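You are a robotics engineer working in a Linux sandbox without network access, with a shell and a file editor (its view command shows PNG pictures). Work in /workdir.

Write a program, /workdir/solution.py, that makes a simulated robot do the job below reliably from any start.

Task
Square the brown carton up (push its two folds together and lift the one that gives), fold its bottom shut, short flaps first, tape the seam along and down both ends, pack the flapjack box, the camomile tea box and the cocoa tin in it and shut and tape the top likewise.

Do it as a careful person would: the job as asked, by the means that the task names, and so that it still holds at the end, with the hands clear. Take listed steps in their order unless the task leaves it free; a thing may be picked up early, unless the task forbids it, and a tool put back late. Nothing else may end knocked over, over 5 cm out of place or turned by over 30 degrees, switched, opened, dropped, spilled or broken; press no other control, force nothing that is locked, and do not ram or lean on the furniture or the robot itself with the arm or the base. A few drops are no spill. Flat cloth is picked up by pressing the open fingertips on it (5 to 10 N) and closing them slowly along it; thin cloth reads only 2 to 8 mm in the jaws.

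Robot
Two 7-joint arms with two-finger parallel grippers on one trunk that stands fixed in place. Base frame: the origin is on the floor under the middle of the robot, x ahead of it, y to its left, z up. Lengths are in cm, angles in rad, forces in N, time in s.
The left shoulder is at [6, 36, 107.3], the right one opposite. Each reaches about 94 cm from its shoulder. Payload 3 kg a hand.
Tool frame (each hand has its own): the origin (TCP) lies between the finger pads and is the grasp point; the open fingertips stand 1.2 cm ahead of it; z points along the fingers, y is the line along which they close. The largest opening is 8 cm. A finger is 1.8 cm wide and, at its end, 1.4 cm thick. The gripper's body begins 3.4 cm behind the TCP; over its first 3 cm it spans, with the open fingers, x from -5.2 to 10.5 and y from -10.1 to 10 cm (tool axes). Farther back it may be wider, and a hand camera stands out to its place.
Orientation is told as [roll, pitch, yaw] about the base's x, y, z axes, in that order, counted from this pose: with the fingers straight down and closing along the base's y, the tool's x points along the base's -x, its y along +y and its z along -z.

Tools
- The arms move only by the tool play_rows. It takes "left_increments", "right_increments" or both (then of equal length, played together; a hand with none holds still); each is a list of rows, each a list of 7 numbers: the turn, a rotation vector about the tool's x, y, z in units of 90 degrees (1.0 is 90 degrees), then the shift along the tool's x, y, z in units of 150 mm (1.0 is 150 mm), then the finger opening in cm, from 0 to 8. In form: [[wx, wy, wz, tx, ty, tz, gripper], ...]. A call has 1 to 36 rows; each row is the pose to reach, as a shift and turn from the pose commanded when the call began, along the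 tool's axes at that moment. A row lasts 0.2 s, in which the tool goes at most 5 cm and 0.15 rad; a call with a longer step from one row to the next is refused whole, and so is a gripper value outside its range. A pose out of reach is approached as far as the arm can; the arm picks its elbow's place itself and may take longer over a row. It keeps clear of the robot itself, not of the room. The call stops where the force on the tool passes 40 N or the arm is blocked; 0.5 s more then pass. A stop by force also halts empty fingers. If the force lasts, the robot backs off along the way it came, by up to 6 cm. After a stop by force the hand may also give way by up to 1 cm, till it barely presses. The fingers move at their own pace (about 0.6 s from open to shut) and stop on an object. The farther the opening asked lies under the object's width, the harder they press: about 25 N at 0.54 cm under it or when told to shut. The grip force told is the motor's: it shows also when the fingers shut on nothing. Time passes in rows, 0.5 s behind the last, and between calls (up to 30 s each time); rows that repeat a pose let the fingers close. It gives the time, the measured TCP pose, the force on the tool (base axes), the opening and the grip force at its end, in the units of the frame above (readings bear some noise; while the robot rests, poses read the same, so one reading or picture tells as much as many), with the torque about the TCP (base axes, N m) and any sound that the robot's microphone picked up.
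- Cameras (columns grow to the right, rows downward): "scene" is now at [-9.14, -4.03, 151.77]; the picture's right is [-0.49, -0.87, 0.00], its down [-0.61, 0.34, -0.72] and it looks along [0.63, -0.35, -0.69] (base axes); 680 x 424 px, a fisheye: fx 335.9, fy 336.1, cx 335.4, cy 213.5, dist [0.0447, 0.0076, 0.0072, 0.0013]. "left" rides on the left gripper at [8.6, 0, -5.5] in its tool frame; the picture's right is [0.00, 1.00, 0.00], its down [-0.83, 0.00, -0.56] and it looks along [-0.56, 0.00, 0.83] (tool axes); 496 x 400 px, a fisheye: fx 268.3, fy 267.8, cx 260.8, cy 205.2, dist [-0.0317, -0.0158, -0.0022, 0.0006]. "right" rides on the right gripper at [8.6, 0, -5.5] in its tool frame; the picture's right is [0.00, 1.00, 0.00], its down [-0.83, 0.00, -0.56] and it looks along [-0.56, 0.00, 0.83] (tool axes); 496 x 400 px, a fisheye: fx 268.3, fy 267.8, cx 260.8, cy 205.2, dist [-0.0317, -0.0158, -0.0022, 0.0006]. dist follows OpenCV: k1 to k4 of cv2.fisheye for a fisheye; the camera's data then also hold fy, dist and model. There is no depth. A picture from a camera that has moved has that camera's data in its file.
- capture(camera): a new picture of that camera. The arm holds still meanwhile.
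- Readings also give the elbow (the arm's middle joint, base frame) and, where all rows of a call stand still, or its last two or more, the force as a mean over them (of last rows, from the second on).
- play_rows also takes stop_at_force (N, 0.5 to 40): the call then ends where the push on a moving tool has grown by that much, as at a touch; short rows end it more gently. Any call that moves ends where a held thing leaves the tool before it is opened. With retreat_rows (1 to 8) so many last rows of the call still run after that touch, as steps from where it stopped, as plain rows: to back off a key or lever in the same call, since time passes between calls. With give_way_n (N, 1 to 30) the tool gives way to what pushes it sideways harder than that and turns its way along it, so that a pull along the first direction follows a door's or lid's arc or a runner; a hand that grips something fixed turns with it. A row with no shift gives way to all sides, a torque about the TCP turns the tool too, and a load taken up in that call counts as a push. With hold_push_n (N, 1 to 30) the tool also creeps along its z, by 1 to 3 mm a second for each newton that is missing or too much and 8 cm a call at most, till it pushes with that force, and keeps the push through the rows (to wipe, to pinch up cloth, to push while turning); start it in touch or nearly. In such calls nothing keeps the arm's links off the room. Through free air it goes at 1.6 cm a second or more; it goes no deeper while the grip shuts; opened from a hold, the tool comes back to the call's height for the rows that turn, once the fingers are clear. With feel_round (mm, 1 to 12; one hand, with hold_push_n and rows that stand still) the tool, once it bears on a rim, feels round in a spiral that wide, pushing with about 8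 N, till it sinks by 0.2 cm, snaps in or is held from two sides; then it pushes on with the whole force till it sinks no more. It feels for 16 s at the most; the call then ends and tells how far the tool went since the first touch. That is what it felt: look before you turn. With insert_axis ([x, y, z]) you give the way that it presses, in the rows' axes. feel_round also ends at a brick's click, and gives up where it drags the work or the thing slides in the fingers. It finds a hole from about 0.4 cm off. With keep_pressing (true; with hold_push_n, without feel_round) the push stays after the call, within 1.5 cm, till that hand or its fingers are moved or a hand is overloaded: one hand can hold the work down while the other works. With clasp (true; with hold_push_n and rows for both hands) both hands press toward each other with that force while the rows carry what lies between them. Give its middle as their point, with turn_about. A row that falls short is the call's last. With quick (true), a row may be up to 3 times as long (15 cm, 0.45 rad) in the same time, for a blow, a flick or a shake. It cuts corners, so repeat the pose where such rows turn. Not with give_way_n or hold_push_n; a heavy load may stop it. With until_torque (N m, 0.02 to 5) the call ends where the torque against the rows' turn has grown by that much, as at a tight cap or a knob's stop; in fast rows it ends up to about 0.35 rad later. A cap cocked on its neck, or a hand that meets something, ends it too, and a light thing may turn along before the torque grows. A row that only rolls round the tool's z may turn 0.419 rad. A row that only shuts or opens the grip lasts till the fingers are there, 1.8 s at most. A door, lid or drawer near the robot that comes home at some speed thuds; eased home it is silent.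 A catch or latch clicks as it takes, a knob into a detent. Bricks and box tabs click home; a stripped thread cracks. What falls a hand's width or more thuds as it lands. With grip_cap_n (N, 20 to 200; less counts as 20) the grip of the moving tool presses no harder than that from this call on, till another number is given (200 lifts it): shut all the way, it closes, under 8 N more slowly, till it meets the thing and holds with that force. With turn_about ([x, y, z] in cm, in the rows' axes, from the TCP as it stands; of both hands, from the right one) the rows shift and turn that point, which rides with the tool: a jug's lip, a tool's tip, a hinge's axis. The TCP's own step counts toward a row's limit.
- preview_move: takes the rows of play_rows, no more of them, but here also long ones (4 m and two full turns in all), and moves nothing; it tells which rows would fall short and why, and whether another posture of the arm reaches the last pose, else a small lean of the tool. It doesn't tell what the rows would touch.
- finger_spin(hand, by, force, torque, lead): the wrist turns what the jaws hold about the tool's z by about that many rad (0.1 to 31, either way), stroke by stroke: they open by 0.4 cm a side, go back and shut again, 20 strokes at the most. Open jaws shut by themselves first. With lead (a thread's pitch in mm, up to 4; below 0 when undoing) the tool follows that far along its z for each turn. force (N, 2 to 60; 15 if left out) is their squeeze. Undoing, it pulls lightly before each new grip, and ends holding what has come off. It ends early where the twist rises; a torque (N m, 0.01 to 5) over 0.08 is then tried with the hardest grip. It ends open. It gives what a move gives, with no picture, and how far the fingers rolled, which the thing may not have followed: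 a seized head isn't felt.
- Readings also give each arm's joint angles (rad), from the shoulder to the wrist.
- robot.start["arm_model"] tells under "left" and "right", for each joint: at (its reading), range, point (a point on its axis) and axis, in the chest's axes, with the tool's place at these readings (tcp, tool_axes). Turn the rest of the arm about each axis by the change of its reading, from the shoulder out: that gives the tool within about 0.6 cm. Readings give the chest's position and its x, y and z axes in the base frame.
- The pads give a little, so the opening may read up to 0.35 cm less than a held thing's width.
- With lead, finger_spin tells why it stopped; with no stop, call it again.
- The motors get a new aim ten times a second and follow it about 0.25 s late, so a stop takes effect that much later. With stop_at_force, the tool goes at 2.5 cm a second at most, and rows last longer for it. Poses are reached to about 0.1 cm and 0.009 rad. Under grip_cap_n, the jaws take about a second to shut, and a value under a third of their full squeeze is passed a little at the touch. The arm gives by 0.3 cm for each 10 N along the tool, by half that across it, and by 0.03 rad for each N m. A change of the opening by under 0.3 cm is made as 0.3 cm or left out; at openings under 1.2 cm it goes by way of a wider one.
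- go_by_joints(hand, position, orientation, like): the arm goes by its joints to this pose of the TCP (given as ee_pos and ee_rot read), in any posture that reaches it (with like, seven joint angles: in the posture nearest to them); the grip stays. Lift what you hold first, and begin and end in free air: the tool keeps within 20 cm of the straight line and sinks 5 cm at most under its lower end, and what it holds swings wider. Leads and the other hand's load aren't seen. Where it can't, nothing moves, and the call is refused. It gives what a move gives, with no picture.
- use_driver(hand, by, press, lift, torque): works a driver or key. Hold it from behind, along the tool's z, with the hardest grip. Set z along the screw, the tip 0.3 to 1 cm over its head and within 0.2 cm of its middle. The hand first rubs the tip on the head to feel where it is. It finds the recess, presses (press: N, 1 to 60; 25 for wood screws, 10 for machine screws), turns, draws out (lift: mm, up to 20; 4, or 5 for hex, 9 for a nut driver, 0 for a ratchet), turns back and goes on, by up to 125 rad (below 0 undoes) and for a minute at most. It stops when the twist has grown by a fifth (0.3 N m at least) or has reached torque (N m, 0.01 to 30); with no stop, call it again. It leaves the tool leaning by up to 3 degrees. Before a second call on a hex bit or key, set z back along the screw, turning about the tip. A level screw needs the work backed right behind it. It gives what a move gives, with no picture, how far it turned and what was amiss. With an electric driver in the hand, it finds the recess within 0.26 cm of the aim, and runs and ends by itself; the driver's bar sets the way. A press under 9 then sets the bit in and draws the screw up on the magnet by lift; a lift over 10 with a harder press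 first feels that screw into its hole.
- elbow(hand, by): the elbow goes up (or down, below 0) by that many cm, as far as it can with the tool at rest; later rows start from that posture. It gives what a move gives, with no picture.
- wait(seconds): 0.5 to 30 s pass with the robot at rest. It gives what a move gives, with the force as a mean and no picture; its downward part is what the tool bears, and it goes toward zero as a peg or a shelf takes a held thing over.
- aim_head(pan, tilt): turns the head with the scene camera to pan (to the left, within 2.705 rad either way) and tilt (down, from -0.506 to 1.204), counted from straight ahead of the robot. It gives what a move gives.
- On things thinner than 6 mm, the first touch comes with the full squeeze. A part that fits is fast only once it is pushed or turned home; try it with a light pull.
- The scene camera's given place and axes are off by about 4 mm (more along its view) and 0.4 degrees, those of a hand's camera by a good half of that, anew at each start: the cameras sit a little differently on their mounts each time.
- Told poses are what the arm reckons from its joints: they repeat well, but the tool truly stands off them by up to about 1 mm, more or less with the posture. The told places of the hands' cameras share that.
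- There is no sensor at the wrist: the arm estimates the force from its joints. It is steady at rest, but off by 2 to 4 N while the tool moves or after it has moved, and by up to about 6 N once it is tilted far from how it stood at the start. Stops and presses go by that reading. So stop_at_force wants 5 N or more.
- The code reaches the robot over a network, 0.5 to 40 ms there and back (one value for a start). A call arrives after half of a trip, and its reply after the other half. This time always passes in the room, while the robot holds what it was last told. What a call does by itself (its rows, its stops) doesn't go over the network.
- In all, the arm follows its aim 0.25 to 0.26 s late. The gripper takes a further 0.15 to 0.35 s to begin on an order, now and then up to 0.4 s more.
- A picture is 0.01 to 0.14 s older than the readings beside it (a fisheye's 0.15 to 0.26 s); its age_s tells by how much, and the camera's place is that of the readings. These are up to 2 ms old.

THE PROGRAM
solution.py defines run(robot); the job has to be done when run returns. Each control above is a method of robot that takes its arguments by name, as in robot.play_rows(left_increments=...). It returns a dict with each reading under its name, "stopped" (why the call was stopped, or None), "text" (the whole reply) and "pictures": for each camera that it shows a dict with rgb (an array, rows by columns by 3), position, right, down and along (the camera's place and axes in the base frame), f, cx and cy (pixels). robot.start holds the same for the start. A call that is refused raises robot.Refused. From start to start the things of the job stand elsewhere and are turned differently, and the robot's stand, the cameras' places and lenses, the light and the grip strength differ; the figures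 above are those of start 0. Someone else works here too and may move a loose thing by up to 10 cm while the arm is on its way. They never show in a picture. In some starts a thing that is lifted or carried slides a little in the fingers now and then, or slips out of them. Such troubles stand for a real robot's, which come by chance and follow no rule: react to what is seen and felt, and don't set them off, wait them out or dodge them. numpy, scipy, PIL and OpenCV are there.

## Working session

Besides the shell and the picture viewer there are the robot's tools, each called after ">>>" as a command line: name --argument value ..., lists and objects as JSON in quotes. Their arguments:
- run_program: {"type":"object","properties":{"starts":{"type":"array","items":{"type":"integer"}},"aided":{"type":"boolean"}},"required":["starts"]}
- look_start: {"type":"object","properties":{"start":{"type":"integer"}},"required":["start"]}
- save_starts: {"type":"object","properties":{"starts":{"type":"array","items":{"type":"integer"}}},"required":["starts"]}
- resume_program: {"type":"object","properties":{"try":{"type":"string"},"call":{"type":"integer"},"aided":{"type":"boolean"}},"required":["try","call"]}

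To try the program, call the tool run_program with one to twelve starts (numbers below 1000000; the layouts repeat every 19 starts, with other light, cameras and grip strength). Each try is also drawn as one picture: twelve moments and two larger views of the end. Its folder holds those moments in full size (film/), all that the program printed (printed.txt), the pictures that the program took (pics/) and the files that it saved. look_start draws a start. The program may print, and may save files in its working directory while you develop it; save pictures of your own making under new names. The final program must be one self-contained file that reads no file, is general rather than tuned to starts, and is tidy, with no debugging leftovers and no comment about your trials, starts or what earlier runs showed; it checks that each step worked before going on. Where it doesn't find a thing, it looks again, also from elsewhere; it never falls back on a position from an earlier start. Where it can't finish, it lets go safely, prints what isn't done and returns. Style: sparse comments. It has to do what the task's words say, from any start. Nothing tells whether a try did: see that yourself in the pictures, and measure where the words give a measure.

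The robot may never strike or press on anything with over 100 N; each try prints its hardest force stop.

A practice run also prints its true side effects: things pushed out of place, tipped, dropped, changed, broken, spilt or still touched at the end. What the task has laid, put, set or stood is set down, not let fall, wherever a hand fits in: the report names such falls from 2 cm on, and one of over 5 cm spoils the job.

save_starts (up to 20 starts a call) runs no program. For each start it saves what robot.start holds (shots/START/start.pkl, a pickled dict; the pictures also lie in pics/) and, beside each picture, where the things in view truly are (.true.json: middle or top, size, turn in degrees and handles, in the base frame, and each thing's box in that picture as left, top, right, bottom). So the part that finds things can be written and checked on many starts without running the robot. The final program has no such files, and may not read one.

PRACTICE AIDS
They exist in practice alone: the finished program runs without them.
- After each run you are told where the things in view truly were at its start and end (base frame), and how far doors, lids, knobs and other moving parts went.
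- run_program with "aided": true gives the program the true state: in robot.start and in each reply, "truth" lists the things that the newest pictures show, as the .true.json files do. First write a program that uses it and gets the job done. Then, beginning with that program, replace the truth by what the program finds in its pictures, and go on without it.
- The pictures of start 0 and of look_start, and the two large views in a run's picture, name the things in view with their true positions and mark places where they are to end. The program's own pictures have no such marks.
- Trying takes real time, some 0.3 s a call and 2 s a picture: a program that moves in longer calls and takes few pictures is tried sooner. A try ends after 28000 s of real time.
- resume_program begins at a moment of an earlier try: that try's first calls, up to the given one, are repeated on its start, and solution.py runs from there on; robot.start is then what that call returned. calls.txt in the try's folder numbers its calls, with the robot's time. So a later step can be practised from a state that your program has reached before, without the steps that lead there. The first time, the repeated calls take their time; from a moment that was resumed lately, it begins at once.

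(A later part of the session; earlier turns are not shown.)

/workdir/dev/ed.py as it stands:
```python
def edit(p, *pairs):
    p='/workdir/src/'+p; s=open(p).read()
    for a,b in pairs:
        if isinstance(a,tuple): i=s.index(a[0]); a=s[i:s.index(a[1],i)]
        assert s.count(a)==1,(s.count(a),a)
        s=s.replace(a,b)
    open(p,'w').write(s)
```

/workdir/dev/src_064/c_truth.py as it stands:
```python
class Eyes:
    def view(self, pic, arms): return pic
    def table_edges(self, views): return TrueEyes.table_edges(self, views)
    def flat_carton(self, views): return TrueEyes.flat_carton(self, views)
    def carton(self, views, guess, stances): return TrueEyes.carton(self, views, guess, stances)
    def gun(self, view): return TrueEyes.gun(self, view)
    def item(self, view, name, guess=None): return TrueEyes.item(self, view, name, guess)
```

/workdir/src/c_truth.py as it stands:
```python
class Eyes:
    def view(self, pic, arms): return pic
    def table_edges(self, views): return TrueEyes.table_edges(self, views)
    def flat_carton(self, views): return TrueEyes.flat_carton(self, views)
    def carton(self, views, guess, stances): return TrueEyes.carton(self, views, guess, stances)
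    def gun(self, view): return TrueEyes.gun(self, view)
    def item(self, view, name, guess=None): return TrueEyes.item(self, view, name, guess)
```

>>> run_program --starts '[16,17,18,6]' --aided true

```text
start 16: the program ran to its end; ended at 637 s after 308 calls; force stops 0; side effects: none; picture: runs/066_start16/film.png
truly, at the start (base frame, cm): brown carton middle [69.0, -30.2, 74.2], turned -85.0 degrees; flapjack box middle [69.4, -3.5, 76.1], turned 75.0 degrees; brown carton inside top [64.0, -30.7, 81.8], turned -85.0 degrees; camomile tea box middle [69.4, 13.3, 76.4], turned -134.0 degrees; cocoa tin middle [53.3, -3.2, 76.8], turned 31.0 degrees; brown carton front bottom flap middle [59.6, -31.1, 74.2], turned to 0.0 degrees (shut 90.0, open 0.0); brown carton back bottom flap middle [61.0, -46.0, 75.1], turned to 0.0 degrees (shut 90.0, open 0.0); brown carton left bottom flap middle [59.7, -27.6, 74.8], turned to 0.0 degrees (shut 90.0, open 0.0); brown carton back wall middle [70.4, -45.1, 75.1], turned to 178.0 degrees (shut 90.0, open 0.0); brown carton left wall middle [68.6, -26.7, 74.8], turned to 2.0 degrees (shut 90.0, open 0.0); brown carton left top flap middle [77.6, -25.9, 74.8], turned to 0.0 degrees (shut 90.0, open 0.0); brown carton front top flap middle [78.3, -29.3, 74.2], turned to 0.0 degrees (shut 90.0, open 0.0); brown carton back top flap middle [79.7, -44.3, 75.1], turned to 0.0 degrees (shut 90.0, open 0.0)
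truly, at the end (base frame, cm): brown carton middle [46.4, -2.3, 87.1], turned -71.0 degrees; flapjack box middle [75.2, 30.8, 76.1], turned 90.0 degrees; camomile tea box middle [65.5, 30.7, 76.4], turned -90.0 degrees; cocoa tin middle [56.2, 30.5, 76.8], turned 2.0 degrees; brown carton left bottom flap middle [50.3, 9.8, 96.1], turned to -0.0 degrees (shut 90.0, open 0.0); red tape gun middle [84.6, -22.3, 78.9], turned 82.0 degrees; brown carton left wall middle [50.3, 9.8, 87.1], turned to 81.5 degrees (shut 90.0, open 0.0); brown carton back bottom flap middle [61.9, 0.9, 96.5], turned to -6.6 degrees (shut 90.0, open 0.0); brown carton right bottom flap middle [57.1, -8.5, 94.8], turned to 49.8 degrees (shut 90.0, open 0.0); brown carton right wall middle [57.7, -11.3, 87.1], turned to 81.5 degrees (shut 90.0, open 0.0); brown carton front bottom flap middle [46.4, -2.3, 96.5], turned to -0.4 degrees (shut 90.0, open 0.0); brown carton back wall middle [61.5, 0.7, 87.1], turned to 98.5 degrees (shut 90.0, open 0.0); brown carton left top flap middle [50.3, 9.8, 78.2], turned to 0.0 degrees (shut 90.0, open 0.0); carton leaflet middle [109.5, -21.2, 87.3], turned -102.0 degrees; brown carton back top flap middle [61.6, 0.8, 77.8], turned to -0.7 degrees (shut 90.0, open 0.0); brown carton front top flap middle [46.5, -2.2, 77.8], turned to 1.0 degrees (shut 90.0, open 0.0)
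truly, parts that move: brown carton front bottom flap turns from 90 (shut) to 0 (open) degrees: 0 at the start, -0.4 to 0.1 on the way, -0.4 at the end; brown carton back bottom flap turns from 90 (shut) to 0 (open) degrees: 0 at the start, -6.6 to 0 on the way, -6.6 at the end; brown carton left bottom flap turns from 90 (shut) to 0 (open) degrees: 0 at the start, 0 to 0 on the way, -0 at the end; brown carton back wall turns from 90 (shut) to 0 (open) degrees: 178 at the start, 88.8 to 178 on the way, 98.5 at the end; brown carton left wall turns from 90 (shut) to 0 (open) degrees: 2 at the start, 2 to 91.2 on the way, 81.5 at the end; brown carton left top flap turns from 90 (shut) to 0 (open) degrees: 0 at the start, 0 to 0 on the way, 0 at the end; brown carton front top flap turns from 90 (shut) to 0 (open) degrees: 0 at the start, 0 to 1.7 on the way, 1 at the end; brown carton back top flap turns from 90 (shut) to 0 (open) degrees: 0 at the start, -1.1 to 0.3 on the way, -0.7 at the end
33 Trouble: the left hand missed its hold
145 Trouble: drop
drop 7 18 25 {'centre': None, 'yaw': None, 'tilt': None}
240 Trouble: the tape gun does not come to its place
268 Trouble: stopped in row 15 (right hand): the arm was blocked; the commanded pose is now th
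303 Trouble: stopped in row 15 (right hand): the arm was blocked; the commanded pose is now th
306 Trouble: lost
308 FAILED drop 0

start 17: the program ran to its end; ended at 139 s after 81 calls; force stops 0; side effects: none; picture: runs/066_start17/film.png
truly, at the start (base frame, cm): flapjack box middle [59.2, 14.5, 76.1], turned -151.0 degrees; brown carton inside top [72.8, -17.6, 81.8], turned -132.0 degrees; camomile tea box middle [76.8, 4.7, 76.4], turned 124.0 degrees; cocoa tin middle [56.4, -13.4, 76.8], turned -89.0 degrees; brown carton right bottom flap middle [57.5, -28.7, 74.4], turned to -0.0 degrees (shut 90.0, open 0.0); brown carton back bottom flap middle [59.5, -25.8, 75.1], turned to 0.0 degrees (shut 90.0, open 0.0); brown carton back wall middle [66.5, -32.1, 75.1], turned to 178.0 degrees (shut 90.0, open 0.0); brown carton back top flap middle [73.6, -38.3, 75.1], turned to 0.0 degrees (shut 90.0, open 0.0); brown carton front bottom flap middle [69.5, -14.6, 74.2], turned to 0.0 degrees (shut 90.0, open 0.0); brown carton left bottom flap middle [72.1, -12.3, 74.8], turned to 0.0 degrees (shut 90.0, open 0.0); brown carton left wall middle [78.8, -18.2, 74.8], turned to 2.0 degrees (shut 90.0, open 0.0); brown carton front top flap middle [83.5, -27.1, 74.2], turned to 0.0 degrees (shut 90.0, open 0.0); red tape gun middle [70.2, -63.0, 76.9], turned -15.0 degrees
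truly, at the end (base frame, cm): flapjack box middle [56.1, 32.9, 76.1], turned -90.0 degrees; brown carton inside top [67.2, -8.9, 81.8], turned -137.0 degrees; camomile tea box middle [75.1, 32.6, 76.4], turned 90.0 degrees; cocoa tin middle [65.4, 33.2, 76.8], turned -118.0 degrees; brown carton back wall middle [59.6, -22.8, 75.1], turned to 178.0 degrees (shut 90.0, open 0.0); brown carton left wall middle [73.1, -10.1, 74.8], turned to 2.0 degrees (shut 90.0, open 0.0); brown carton back bottom flap middle [53.2, -15.9, 75.1], turned to 0.0 degrees (shut 90.0, open 0.0); brown carton back top flap middle [66.1, -29.6, 75.1], turned to 0.0 degrees (shut 90.0, open 0.0); brown carton front bottom flap middle [64.1, -5.7, 74.2], turned to 0.1 degrees (shut 90.0, open 0.0); brown carton front top flap middle [77.0, -19.3, 74.2], turned to 0.1 degrees (shut 90.0, open 0.0); brown carton left bottom flap middle [67.0, -3.5, 74.8], turned to 0.0 degrees (shut 90.0, open 0.0); brown carton right bottom flap middle [50.9, -18.6, 74.4], turned to -0.0 degrees (shut 90.0, open 0.0); brown carton left top flap middle [79.3, -16.7, 74.8], turned to 0.0 degrees (shut 90.0, open 0.0)
truly, parts that move: brown carton right bottom flap turns from 90 (shut) to 0 (open) degrees: -0 at the start, -0 to -0 on the way, -0 at the end; brown carton back bottom flap turns from 90 (shut) to 0 (open) degrees: 0 at the start, 0 to 0 on the way, 0 at the end; brown carton back wall turns from 90 (shut) to 0 (open) degrees: 178 at the start, 178 to 178 on the way, 178 at the end; brown carton back top flap turns from 90 (shut) to 0 (open) degrees: 0 at the start, 0 to 0 on the way, 0 at the end; brown carton front bottom flap turns from 90 (shut) to 0 (open) degrees: 0 at the start, 0 to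 0.1 on the way, 0.1 at the end; brown carton left bottom flap turns from 90 (shut) to 0 (open) degrees: 0 at the start, 0 to 0 on the way, 0 at the end; brown carton left wall turns from 90 (shut) to 0 (open) degrees: 2 at the start, 2 to 2 on the way, 2 at the end; brown carton front top flap turns from 90 (shut) to 0 (open) degrees: 0 at the start, 0 to 0.1 on the way, 0.1 at the end
79 Trouble: the flat carton does not slide into place
81 FAILED square the carton up

start 18: the program ran to its end; ended at 191 s after 95 calls; force stops 1, the hardest at 42 N; side effects: none; picture: runs/066_start18/film.png
truly, at the start (base frame, cm): brown carton middle [64.1, -24.8, 74.2], turned -67.0 degrees; flapjack box middle [66.6, 19.5, 76.1], turned 26.0 degrees; brown carton inside top [59.6, -26.7, 81.8], turned -67.0 degrees; camomile tea box middle [82.1, 7.9, 76.4], turned -139.0 degrees; cocoa tin middle [69.7, 4.4, 76.8], turned -72.0 degrees; brown carton back bottom flap middle [61.4, -42.2, 75.1], turned to 0.0 degrees (shut 90.0, open 0.0); brown carton front bottom flap middle [55.5, -28.5, 74.2], turned to 0.0 degrees (shut 90.0, open 0.0); brown carton left bottom flap middle [54.5, -25.1, 74.8], turned to 0.0 degrees (shut 90.0, open 0.0); brown carton back wall middle [70.0, -38.5, 75.1], turned to 178.0 degrees (shut 90.0, open 0.0); brown carton left wall middle [62.7, -21.5, 74.8], turned to 2.0 degrees (shut 90.0, open 0.0); brown carton back top flap middle [78.6, -34.8, 75.1], turned to 0.0 degrees (shut 90.0, open 0.0); red tape gun middle [74.4, -58.0, 76.9], turned 17.0 degrees; brown carton front top flap middle [72.7, -21.1, 74.2], turned to 0.0 degrees (shut 90.0, open 0.0); brown carton left top flap middle [71.0, -18.0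, 74.8], turned to 0.0 degrees (shut 90.0, open 0.0)
truly, at the end (base frame, cm): brown carton middle [61.3, -6.8, 87.1], turned -99.0 degrees; flapjack box middle [65.5, 32.8, 76.1], turned 90.0 degrees; brown carton inside top [68.9, -7.9, 92.1], turned -99.0 degrees; camomile tea box middle [75.2, 33.0, 76.4], turned -90.0 degrees; cocoa tin middle [56.0, 33.0, 76.8], turned -105.0 degrees; brown carton right bottom flap middle [67.6, -18.2, 95.4], turned to 37.2 degrees (shut 90.0, open 0.0); brown carton back bottom flap middle [76.1, -12.0, 96.5], turned to -5.7 degrees (shut 90.0, open 0.0); brown carton right wall middle [66.8, -20.4, 87.1], turned to 78.8 degrees (shut 90.0, open 0.0); brown carton back wall middle [75.8, -11.9, 87.1], turned to 101.2 degrees (shut 90.0, open 0.0); brown carton front bottom flap middle [61.4, -6.8, 96.5], turned to 1.0 degrees (shut 90.0, open 0.0); brown carton left bottom flap middle [70.3, 1.7, 96.1], turned to 0.0 degrees (shut 90.0, open 0.0); brown carton right top flap middle [66.8, -20.3, 78.2], turned to 0.6 degrees (shut 90.0, open 0.0); brown carton back top flap middle [75.8, -11.9, 77.8], turned to 0.0 degrees (shut 90.0, open 0.0); brown carton left wall middle [70.3, 1.7, 87.1], turned to 78.8 degrees (shut 90.0, open 0.0); brown carton front top flap middle [61.4, -6.8, 77.8], turned to 1.7 degrees (shut 90.0, open 0.0); brown carton left top flap middle [70.3, 1.7, 78.2], turned to -0.5 degrees (shut 90.0, open 0.0)
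truly, parts that move: brown carton back bottom flap turns from 90 (shut) to 0 (open) degrees: 0 at the start, -7.9 to 0 on the way, -5.7 at the end; brown carton front bottom flap turns from 90 (shut) to 0 (open) degrees: 0 at the start, 0 to 1 on the way, 1 at the end; brown carton left bottom flap turns from 90 (shut) to 0 (open) degrees: 0 at the start, 0 to 0 on the way, 0 at the end; brown carton back wall turns from 90 (shut) to 0 (open) degrees: 178 at the start, 89 to 178 on the way, 101.2 at the end; brown carton left wall turns from 90 (shut) to 0 (open) degrees: 2 at the start, 2 to 91 on the way, 78.8 at the end; brown carton back top flap turns from 90 (shut) to 0 (open) degrees: 0 at the start, 0 to 0 on the way, 0 at the end; brown carton front top flap turns from 90 (shut) to 0 (open) degrees: 0 at the start, 0 to 13 on the way, 1.7 at the end; brown carton left top flap turns from 90 (shut) to 0 (open) degrees: 0 at the start, -0.5 to 0 on the way, -0.5 at the end
34 Trouble: a thing slipped out of the left hand
92 Trouble: stopped in row 3 (right hand): the force on the tool passed its limit at 42 N (th
95 FAILED square the carton up

start 6: the program ran to its end; ended at 864 s after 413 calls; force stops 0; side effects: none; picture: runs/066_start6/film.png
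truly, at the start (base frame, cm): flapjack box middle [79.0, 13.9, 76.1], turned -83.0 degrees; brown carton inside top [70.6, -10.2, 81.8], turned -122.0 degrees; camomile tea box middle [92.0, 15.0, 76.4], turned -123.0 degrees; cocoa tin middle [60.7, 12.8, 76.8], turned 177.0 degrees; brown carton back bottom flap middle [58.8, -20.5, 75.1], turned to 0.0 degrees (shut 90.0, open 0.0); brown carton back wall middle [66.8, -25.5, 75.1], turned to 178.0 degrees (shut 90.0, open 0.0); brown carton right bottom flap middle [57.3, -23.7, 74.4], turned to -0.0 degrees (shut 90.0, open 0.0); brown carton back top flap middle [74.7, -30.5, 75.1], turned to 0.0 degrees (shut 90.0, open 0.0); brown carton front bottom flap middle [66.8, -7.8, 74.2], turned to 0.0 degrees (shut 90.0, open 0.0); brown carton left bottom flap middle [69.0, -5.1, 74.8], turned to 0.0 degrees (shut 90.0, open 0.0); brown carton left wall middle [76.6, -9.9, 74.8], turned to 2.0 degrees (shut 90.0, open 0.0); brown carton front top flap middle [82.7, -17.8, 74.2], turned to 0.0 degrees (shut 90.0, open 0.0); brown carton left top flap middle [84.2, -14.7, 74.8], turned to 0.0 degrees (shut 90.0, open 0.0)
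truly, at the end (base frame, cm): brown carton middle [57.5, -9.5, 87.1], turned -28.0 degrees; flapjack box middle [78.3, 33.1, 76.1], turned -90.0 degrees; brown carton inside top [61.1, -2.7, 92.1], turned -28.0 degrees; camomile tea box middle [69.0, 33.2, 76.4], turned 90.0 degrees; cocoa tin middle [59.5, 33.2, 76.8], turned 147.0 degrees; brown carton left bottom flap middle [52.0, 2.1, 96.1], turned to 0.0 degrees (shut 90.0, open 0.0); brown carton back bottom flap middle [66.4, 3.4, 96.5], turned to -4.3 degrees (shut 90.0, open 0.0); red tape gun middle [64.5, -29.6, 78.9], turned 146.0 degrees; brown carton front bottom flap middle [57.5, -9.5, 96.5], turned to -0.0 degrees (shut 90.0, open 0.0); brown carton left wall middle [52.0, 2.1, 87.1], turned to 82.7 degrees (shut 90.0, open 0.0); brown carton back wall middle [66.3, 3.1, 87.1], turned to 97.3 degrees (shut 90.0, open 0.0); brown carton right bottom flap middle [69.5, -6.9, 95.0], turned to 46.4 degrees (shut 90.0, open 0.0); brown carton right wall middle [71.8, -8.4, 87.1], turned to 82.7 degrees (shut 90.0, open 0.0); brown carton left top flap middle [52.0, 2.1, 78.2], turned to 0.0 degrees (shut 90.0, open 0.0); brown carton back top flap middle [66.3, 3.1, 77.8], turned to 0.4 degrees (shut 90.0, open 0.0); brown carton front top flap middle [57.6, -9.4, 77.8], turned to 1.2 degrees (shut 90.0, open 0.0)
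truly, parts that move: brown carton back bottom flap turns from 90 (shut) to 0 (open) degrees: 0 at the start, -4.3 to 0 on the way, -4.3 at the end; brown carton back wall turns from 90 (shut) to 0 (open) degrees: 178 at the start, 88.8 to 178 on the way, 97.3 at the end; brown carton right bottom flap turns from 90 (shut) to 0 (open) degrees: -0 at the start, -0 to 51.7 on the way, 46.4 at the end; brown carton back top flap turns from 90 (shut) to 0 (open) degrees: 0 at the start, 0 to 0.4 on the way, 0.4 at the end; brown carton front bottom flap turns from 90 (shut) to 0 (open) degrees: 0 at the start, 0 to 0.9 on the way, -0 at the end; brown carton left bottom flap turns from 90 (shut) to 0 (open) degrees: 0 at the start, 0 to 0 on the way, 0 at the end; brown carton left wall turns from 90 (shut) to 0 (open) degrees: 2 at the start, 2 to 91.2 on the way, 82.7 at the end; brown carton front top flap turns from 90 (shut) to 0 (open) degrees: 0 at the start, 0 to 2.5 on the way, 1.2 at the end
141 Trouble: drop
drop 14 10 24 {'centre': [67.4, -26.6, 78.9], 'yaw': 150.0, 'tilt': 90}
234 Trouble: the tape gun does not come to its place
321 Trouble: the tape gun does not come to its place
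408 Trouble: the tape gun does not come to its place
411 Trouble: lost
413 FAILED drop 0
```

```bash
cd /workdir
echo "--16"; grep -v "grip" runs/066_start16/log.txt | sed -n '/drop 0/,$p' | cut -c1-110 | head -24; echo "--6"; sed -n '/drop 0/,$p' runs/066_start6/log.txt | cut -c1-110 | sed -n '7,12p'; echo "--17"; tail -10 runs/066_start17/log.txt | cut -c1-140; echo "--18"; tail -9 runs/066_start18/log.txt | cut -c1-200; sed -n 84,95p runs/066_start18/calls.txt | tr '\n' ';'; echo; grep -B2 -A3 "missed its" runs/066_start16/log.txt | cut -c1-170
```

```text
--16
== 4 drop 0 118
  122 carton 1.05 bottom up (61.9,-3.1) -31.0 sk90 r4 l2 f70 n0  | true bottom up (62.0,-2.9) -28.0 sk86 r-0 l
  128 gun 1.18 (75.1,-70.3) 28.0   | true (74.6,-70.2) 28.0  
  139 gun 0.86 (66.2,-43.9) -99.8   | true (66.4,-43.6) -100.0  
  at 144 [] [-0.5 -0.3  0.7] [-1.9  2.3 -4.3] 8.01 0.0 [ 55.9  26.1 105.9] [ 85.3 -17.1 105.8]
Trouble: drop
  155 gun -1.00 None  | true (91.2,-24.2) 136.0 TILT 90 
  158 gun 0.72 (94.0,-20.6) 160.3 TILT -90  | true None 
  165 gun 0.77 (93.9,-22.3) 151.8 TILT -90  | true None 
  172 gun 0.77 (93.8,-22.3) 151.6 TILT -90  | true None 
  179 gun 0.78 (93.7,-23.3) 145.8 TILT -90  | true None 
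  186 gun 1.00 (90.8,-27.6) 114.8 TILT -90  | true None 
  193 gun 0.94 (90.5,-27.6) 115.1 TILT -90  | true None 
  200 gun 0.94 (90.4,-27.6) 113.6 TILT -90  | true None 
  207 gun 0.98 (90.0,-27.7) 111.1 TILT -90  | true None 
  214 gun 1.01 (89.6,-27.7) 110.0 TILT -90  | true None 
  221 gun 1.02 (89.1,-27.8) 107.4 TILT -90  | true None 
  228 gun 1.00 (88.7,-27.7) 106.8 TILT -90  | true None 
  235 gun 0.96 (88.4,-27.7) 105.8 TILT -90  | true None 
  at 239 ['drop:1715', 'bring_gun:1263'] [ 0.1  0.7 -0.3] [-1.  0.  0.] 8.01 1.0 [ 55.9  26.  106. ] [ 78.9 -2
Trouble: the tape gun does not come to its place
  245 gun 0.97 (88.1,-27.9) 104.4 TILT -90  | true None 
  252 gun 1.01 (87.7,-27.7) 102.4 TILT -90  | true None 
  259 gun 1.02 (87.1,-27.7) 100.0 TILT -90  | true None 
--6
  at 140 [] [ 0.4 -1.3 -0.7] [-1.7 -0.6  2.3] 7.97 0.0 [ 56.  26. 106.] [ 74.2 -28.4  99.8]
Trouble: drop
  152 gun 0.53 (71.1,-28.5) 150.2 TILT -90  | true (70.3,-30.0) 150.0 TILT 90 
  159 gun 1.11 (70.1,-29.1) 146.2 TILT -90  | true (69.8,-30.4) 146.0 TILT 90 
  166 gun 1.11 (70.0,-29.2) 146.0 TILT -90  | true (71.4,-28.0) 145.0 TILT 90 
  173 gun 1.09 (70.0,-29.3) 146.2 TILT -90  | true (69.6,-30.6) 146.0 TILT 90 
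--17
== 2 square the carton up 36
  39 flat_carton 1.26 lying (76.5,-20.8) -132.0 sk2   | true None 
  46 flat_carton 1.29 lying (71.0,-12.8) -137.3 sk2   | true None 
  53 flat_carton 1.28 lying (70.6,-12.4) -137.3 sk2   | true None 
  60 flat_carton 1.28 lying (70.6,-12.4) -137.3 sk2   | true None 
  67 flat_carton 1.27 lying (70.6,-12.4) -137.3 sk2   | true None 
  74 flat_carton 1.28 lying (70.6,-12.4) -137.3 sk2   | true None 
  at 78 ['run:1696', 'square_up:1065', 'slide_flat:987'] [1.  1.3 0.1] [ 3.5  0.2 -1.3] 8.0 2.96 [ 56.  26. 106.] [ 65.  -17.5  79.1]
Trouble: the flat carton does not slide into place
FAILED square the carton up
--18
== 2 square the carton up 49
  52 flat_carton 1.33 lying (63.9,-24.6) -66.2 sk2   | true lying (64.1,-24.8) -67.0 sk2  
  59 flat_carton 1.31 lying (66.1,-10.7) -93.8 sk2   | true lying (66.2,-10.8) -94.0 sk2  
  84 carton 1.00 lying (67.5,-9.3) -87.6 sk86   | true lying (67.8,-9.3) -88.0 sk86  4s
    grip right 0.3 43.9
  STOP 91 stopped in row 3 (right hand): the force on the tool passed its limit at 42 N (the readings are from after the
  at 91 ['run:1696', 'square_up:1069', 'stand_up:1059', 'move:196', 'play:177', 'require:24'] [0.4 0.9 0. ] [0.3 0.3 2.3] 7.98 0.3 [ 56.  26. 110.] [ 74.6 -19.5 101.2]
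Trouble: stopped in row 3 (right hand): the force on the tool passed its limit at 42 N (the readings are from after the stop); the commanded pose is now the measured one
FAILED square the carton up
84 160.6 s capture;85 167.1 s play_rows;86 173.6 s play_rows;87 178.0 s play_rows;88 179.9 s play_rows;89 181.0 s play_rows;90 185.6 s play_rows;91 186.7 s play_rows;92 186.7 s capture;93 188.1 s play_rows;94 189.5 s play_rows;95 190.9 s play_rows;
    grip left 0.0 5.3
  at 32 ['clear_table:946', 'park:910', 'take:878', 'gr:1678', 'grip:240', 'require:24'] [1.  0.  0.6] [-0.2  0.4 -1.2] 0.0 8.01 [69.1 -3.8 76.7] [ 56. -42. 108.]
Trouble: the left hand missed its hold
  38 item 0.63 flap (77.4,1.9) 76 h4.2  | true flap (77.5,2.2) 74 h4.2 
  41 item 0.56 flap (77.2,1.8) 73 h4.2  | true flap (77.5,2.2) 74 h4.2 
    grip left 4.61 19.5
```

```bash
cd /workdir; ls; wc -l src/*; cat mk.py
```

```text
dev
mk.py
pics
runs
shots
solution.py
src
start0
  252 src/a_base.py
   89 src/b_things.py
  374 src/c_see.py
    9 src/c_truth.py
  834 src/d_job.py
  151 src/z_dev.py
 1709 total
import sys, argparse
p=argparse.ArgumentParser(); p.add_argument('--truth',action='store_true'); p.add_argument('--resume',nargs=2); p.add_argument('--last',type=int,default=99); p.add_argument('--tries',type=int,default=3); p.add_argument('--final',action='store_true'); p.add_argument('--extra'); p.add_argument('--trace',nargs=2,type=int,default=[0,0])
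a=p.parse_args(); R=lambda f: open('/workdir/src/'+f).read()
s=R('a_base.py')+R('b_things.py')+R('c_truth.py' if a.truth else 'c_see.py')+R('d_job.py')
if a.final: s+=R('e_run.py')
else:
    res=None
    if a.resume:
        res=[r for r in map(eval,open(f'/workdir/runs/{a.resume[0]}/stages.txt')) if r['stage']==int(a.resume[1])][0]; print('resume at call',res['call'])
    s+=f'TRACE, TRUTH, RESUME, LAST, TRIES = {a.trace}, {a.truth}, {res!r}, {a.last}, {a.tries}\n'+R('z_dev.py')
    if a.extra: s+=open(a.extra).read()
open('/workdir/solution.py','w').write(s); compile(s,'solution.py','exec')
```

```bash
cd /workdir; cat src/a_base.py
```

```text
"""Square up a flat carton, seal its bottom, pack three things and seal its top."""
from contextlib import suppress
from dataclasses import dataclass, field, replace

import cv2
import numpy as np
from scipy.spatial.transform import Rotation

# Lengths are in cm and angles in degrees.
X, Y, Z = np.eye(3)
HANDS = ('left', 'right')
TABLE = 74.0
STRAIGHT_DOWN = np.diag([-1.0, 1.0, -1.0])
SHOULDER = {'left': np.array([6, 36, 107.3]), 'right': np.array([6, -36, 107.3])}
MIDDLE_YAW = {'left': -55, 'right': 45}


class Trouble(Exception):
    """A step did not go as planned."""


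def require(condition, complaint):
    if not condition:
        raise Trouble(complaint)


def V(*values):
    return np.array(values, float)


def unit(v):
    return v / np.linalg.norm(v)


def cs(angle):
    return np.cos(np.radians(angle)), np.sin(np.radians(angle))


def toward(angle):
    return V(*cs(angle), 0)


def heading(v):
    return np.degrees(np.arctan2(v[1], v[0]))


def wrap(angle, middle=0, period=360):
    return (angle - middle + period / 2) % period + middle - period / 2


def at_height(p, z):
    return V(p[0], p[1], z)


def apart(p, q):
    return np.hypot(p[0] - q[0], p[1] - q[1])


def rot(axis, angle):
    return Rotation.from_rotvec(unit(axis) * np.radians(angle)).as_matrix()


def turn_between(Ra, Rb):
    return Rotation.from_matrix(Ra.T @ Rb).as_rotvec()


def blend(Ra, Rb, share):
    return Ra @ Rotation.from_rotvec(turn_between(Ra, Rb) * share).as_matrix()


def frame(z, x):
    z = unit(z)
    x = unit(x - z * (x @ z))
    return np.column_stack([x, np.cross(z, x), z])


def down(yaw, pitch=0):
    """Fingers down; yaw 0 has the camera toward the robot, and pitch raises the camera."""
    return rot(Z, yaw) @ STRAIGHT_DOWN @ rot(Y, pitch)


def leaning(side, tilt, camera_below=True):
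    """Fingers down, with the wrist leaning toward a side."""
    return down(heading(side) + 180, -tilt) if camera_below else down(heading(side), tilt)


def yaw_of(R):
    q = Rotation.from_matrix(R @ STRAIGHT_DOWN).as_quat()
    return 2 * np.degrees(np.arctan2(q[2], q[3]))


@dataclass
class Pose:
    p: np.ndarray
    R: np.ndarray
    gap: float = None

    def __add__(self, shift):
        return Pose(self.p + shift, self.R, self.gap)

    def __sub__(self, shift):
        return self + -shift

    def at(self, z):
        return Pose(at_height(self.p, z), self.R, self.gap)

    def opened(self, gap):
        return Pose(self.p, self.R, gap)


def tip_at(point, R, edge=0.0, gap=0.0):
    """The pose that puts the fingertips, or their edge at tool x = edge, on a point."""
    return Pose(point - R @ V(edge, 0, 1.2), R, gap)


def spare_reach(hand, pose):
    wrist = pose.p - 21 * pose.R[:, 2] - SHOULDER[hand]
    along = wrist @ pose.R[:, 2]
    return 71 - np.hypot(along, np.linalg.norm(wrist - along * pose.R[:, 2]) - 8.8)


class Arms:
    """Turns poses in the base frame into rows, and keeps track of what each hand was told."""

    def __init__(self, robot):
        self.robot, self.reply, self.settled = robot, robot.start, None
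        self.aim = {h: self.measured(h).opened(8.0) for h in HANDS}
        self.held = dict.fromkeys(HANDS, 0.0)

    def measured(self, hand):
        R = Rotation.from_euler('xyz', self.reply[hand + '_ee_rot']).as_matrix()
        return Pose(V(*self.reply[hand + '_ee_pos']), R @ STRAIGHT_DOWN)

    def force(self, hand):
        return V(*self.reply[hand + '_contact_force'])

    def width(self, hand):
        return self.reply[hand + '_width']

    def heard(self, sound):
        return any(sound in line for line in self.reply['text'].split('\n') if 'heard' in line)

    def sync(self, *hands):
        for h in hands:
            self.aim[h] = self.measured(h).opened(self.aim[h].gap)

    def row(self, hand, pose):
        aim = self.aim[hand]
        turn = turn_between(aim.R, pose.R) / (np.pi / 2)
        return [float(v) for v in (*turn, *(aim.R.T @ (pose.p - aim.p) / 15), pose.gap)]

    def path(self, hand, ways, step, turn):
        last, poses = self.aim[hand], []
        for way in ways:
            gap = last.gap if way.gap is None else way.gap
            count = int(np.ceil(max(0.1, np.linalg.norm(way.p - last.p) / step,
                                    np.linalg.norm(turn_between(last.R, way.R)) / turn)))
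            poses += [Pose(last.p + (way.p - last.p) * k / count, blend(last.R, way.R, k / count), gap)
                      for k in range(1, count + 1)]
            last = poses[-1]
        return poses

    def play(self, ways, step=4.0, turn=0.14, **options):
        paths = {h: self.path(h, w, step, turn) for h, w in ways.items()}
        count = max(map(len, paths.values()), default=0)
        paths = {h: p + p[-1:] * (count - len(p)) for h, p in paths.items()}
        for first in range(0, count, 36):
            part = {h: p[first:first + 36] for h, p in paths.items()}
            self.reply = self.robot.play_rows(
                **{h + '_increments': [self.row(h, pose) for pose in p] for h, p in part.items()}, **options)
            self.aim.update({h: p[-1] for h, p in part.items()})
            stopped = self.reply['stopped']
            if stopped:
                self.sync(*HANDS)
            self.check_holds()
            if stopped:
                require('as much as was asked' in stopped, stopped)
                return True
            for h in part:
                if h + ' hand out of reach' in self.reply['text']:
                    self.sync(h)
                    goal, got = part[h][-1], self.aim[h]
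                    require(np.linalg.norm(goal.p - got.p) < 1.5 and
                            np.linalg.norm(turn_between(goal.R, got.R)) < 0.15, f'the {h} hand fell short')
        return False

    def check_holds(self):
        for h in HANDS:
            lost = f'({h} hand): the held thing left' in (self.reply['stopped'] or '')
            if self.held[h] and (lost or self.width(h) < self.held[h] * 0.4):
                self.held[h] = 0.0
                self.sync(h)
                raise Trouble(f'a thing slipped out of the {h} hand')

    def move(self, hand, *ways, **options):
        return self.play({hand: ways}, **options)

    def both(self, left, right, **options):
        return self.play({'left': left, 'right': right}, **options)

    def touch(self, hand, pose, force=5, step=0.2):
        return self.move(hand, pose, step=step, stop_at_force=force)

    def approach(self, hand, pose):
        """The last stretch toward a loose thing, which may not be where it was."""
        require(not self.touch(hand, pose, 8, 0.3), f'something is in the way of the {hand} hand')

    def unwound(self, hand, ways):
        """Adds poses so that the wrist turns the way round that its joint allows."""
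        last, poses = self.aim[hand], []
        for way in ways:
            a, b = (wrap(yaw_of(R), MIDDLE_YAW[hand]) for R in (last.R, way.R))
            for share in (1 / 3, 2 / 3) if abs(a - b) > 90 else ():
                tilt = blend(rot(Z, -a) @ last.R, rot(Z, -b) @ way.R, share)
                poses.append(Pose(last.p + (way.p - last.p) * share, rot(Z, a + (b - a) * share) @ tilt, way.gap))
            poses.append(way)
            last = way
        return poses

    def travel(self, step=4.0, **ways):
        """Goes through free air."""
        self.play({h: self.unwound(h, w) for h, w in ways.items()}, step=step)
        self.sync(*ways)

    def repose(self, hand, pose, joints):
        """Goes by the joints to a pose, in the posture nearest to the given one."""
        R = pose.R @ STRAIGHT_DOWN
        yaw = np.arctan2(R[1, 0], R[0, 0])
        R = rot(Z, -np.degrees(yaw)) @ R
        angles = np.arctan2(-R[1, 2], R[1, 1]), np.arctan2(-R[2, 0], R[0, 0]), yaw
        self.reply = self.robot.go_by_joints(hand=hand, position=pose.p.tolist(),
                                             orientation=[float(a) for a in angles], like=list(joints))
        self.sync(hand)

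    def off_posture(self, hand, joints):
        return np.abs(V(*self.reply[hand + '_joint angles']) - joints).max()

    def grip(self, hand, width, slack, force=200):
        self.move(hand, self.aim[hand].opened(0.0), grip_cap_n=force)
        require(abs(self.width(hand) - width) < slack, f'the {hand} hand missed its hold')
        self.held[hand] = self.width(hand)

    def release(self, hand, gap=8.0):
        self.held[hand] = 0.0
        self.move(hand, self.aim[hand].opened(min(gap, 8.0)))

    def picture(self, camera):
        if self.reply is not self.settled:
            self.reply = self.settled = self.robot.wait(seconds=0.5)
        return self.robot.capture(camera=camera)['pictures'][camera]
```

```bash
cd /workdir; cat src/b_things.py
```

```text
TIN, FLAPJACK, TEA = 'cocoa tin', 'flapjack box', 'camomile tea box'
SIZES = {TIN: (5.4, 5.4, 5.6), FLAPJACK: (13.0, 4.6, 4.2), TEA: (11.0, 5.2, 4.8)}
TOPPLED_TIN = (5.4, 5.6, 5.4)
LYING, BOTTOM_UP, UPRIGHT = 'lying', 'bottom up', 'upright'
HALF_LENGTH, HALF_WIDTH, WALL, FLAP, BOARD = 11.0, 7.5, 11.1, 7.5, 0.35


@dataclass
class Block:
    """A thing's middle on the table, the heading of its length, and its length, width and height."""
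    place: np.ndarray
    yaw: float
    size: tuple
    name: str = ''

    @property
    def round(self):
        return self.size == SIZES[TIN]

    def distance(self, points):
        """How far points are from the thing, or from the room under it."""
        local = np.abs((points - self.place) @ rot(Z, self.yaw))
        if self.round:
            outside = np.hypot(local[..., 0], local[..., 1]) - self.size[0] / 2
        else:
            outside = np.maximum(local[..., 0] - self.size[0] / 2, local[..., 1] - self.size[1] / 2)
        return np.maximum(outside, points[..., 2] - TABLE - self.size[2])


@dataclass
class Carton:
    """Lying, place is the middle of the wall underneath; standing, the middle of the footprint."""
    stance: str
    place: np.ndarray
    yaw: float
    skew: float = 87.0
    flaps: dict = field(default_factory=dict)

    @property
    def along(self):
        return toward(self.yaw)

    @property
    def across(self):
        return toward(self.yaw + 90)

    @property
    def rim(self):
        """The height of the upper long flaps' hinges; the short flaps' lie one board lower."""
        return TABLE + WALL + (FLAP + 0.05 if self.stance == BOTTOM_UP else 0.2)

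    def outward(self, side):
        return {'far': self.along, 'near': -self.along, 'left': self.across, 'right': -self.across}[side]

    def flap_point(self, side, angle, radius, proud=BOARD):
        """A point of an upper flap that is folded in by an angle, proud of its inner face."""
        half, hinge = (HALF_WIDTH, self.rim) if side in HANDS else (HALF_LENGTH, self.rim - BOARD)
        co, si = cs(angle)
        return at_height(self.place + self.outward(side) * (half - radius * si + proud * co),
                         hinge + radius * co + proud * si)

    def blocks(self):
        height = self.rim - TABLE
        return [Block(self.place, self.yaw, (23.5, 16.5, height + FLAP)),
                Block(self.place, self.yaw, (22.5, 30, height + 4.5))]


@dataclass
class Gun:
    """Place is the spot on the handle just behind the roll, yaw points to the nose, tilt is about its length."""
    place: np.ndarray
    yaw: float
    tilt: int = 0

    @property
    def on_edge(self):
        return abs(self.tilt) == 90

    @property
    def roll_top(self):
        return self.point(7.6, 2.5, 10.9 if self.on_edge else 5.6)

    def point(self, ahead, left=0.0, height=0.0):
        return self.place + toward(self.yaw) * ahead + toward(self.yaw + 90) * left * cs(self.tilt)[0] + Z * height

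    def lies_at(self, other):
        return apart(self.place, other.place) < 2.5 and abs(wrap(self.yaw - other.yaw)) < 8
```

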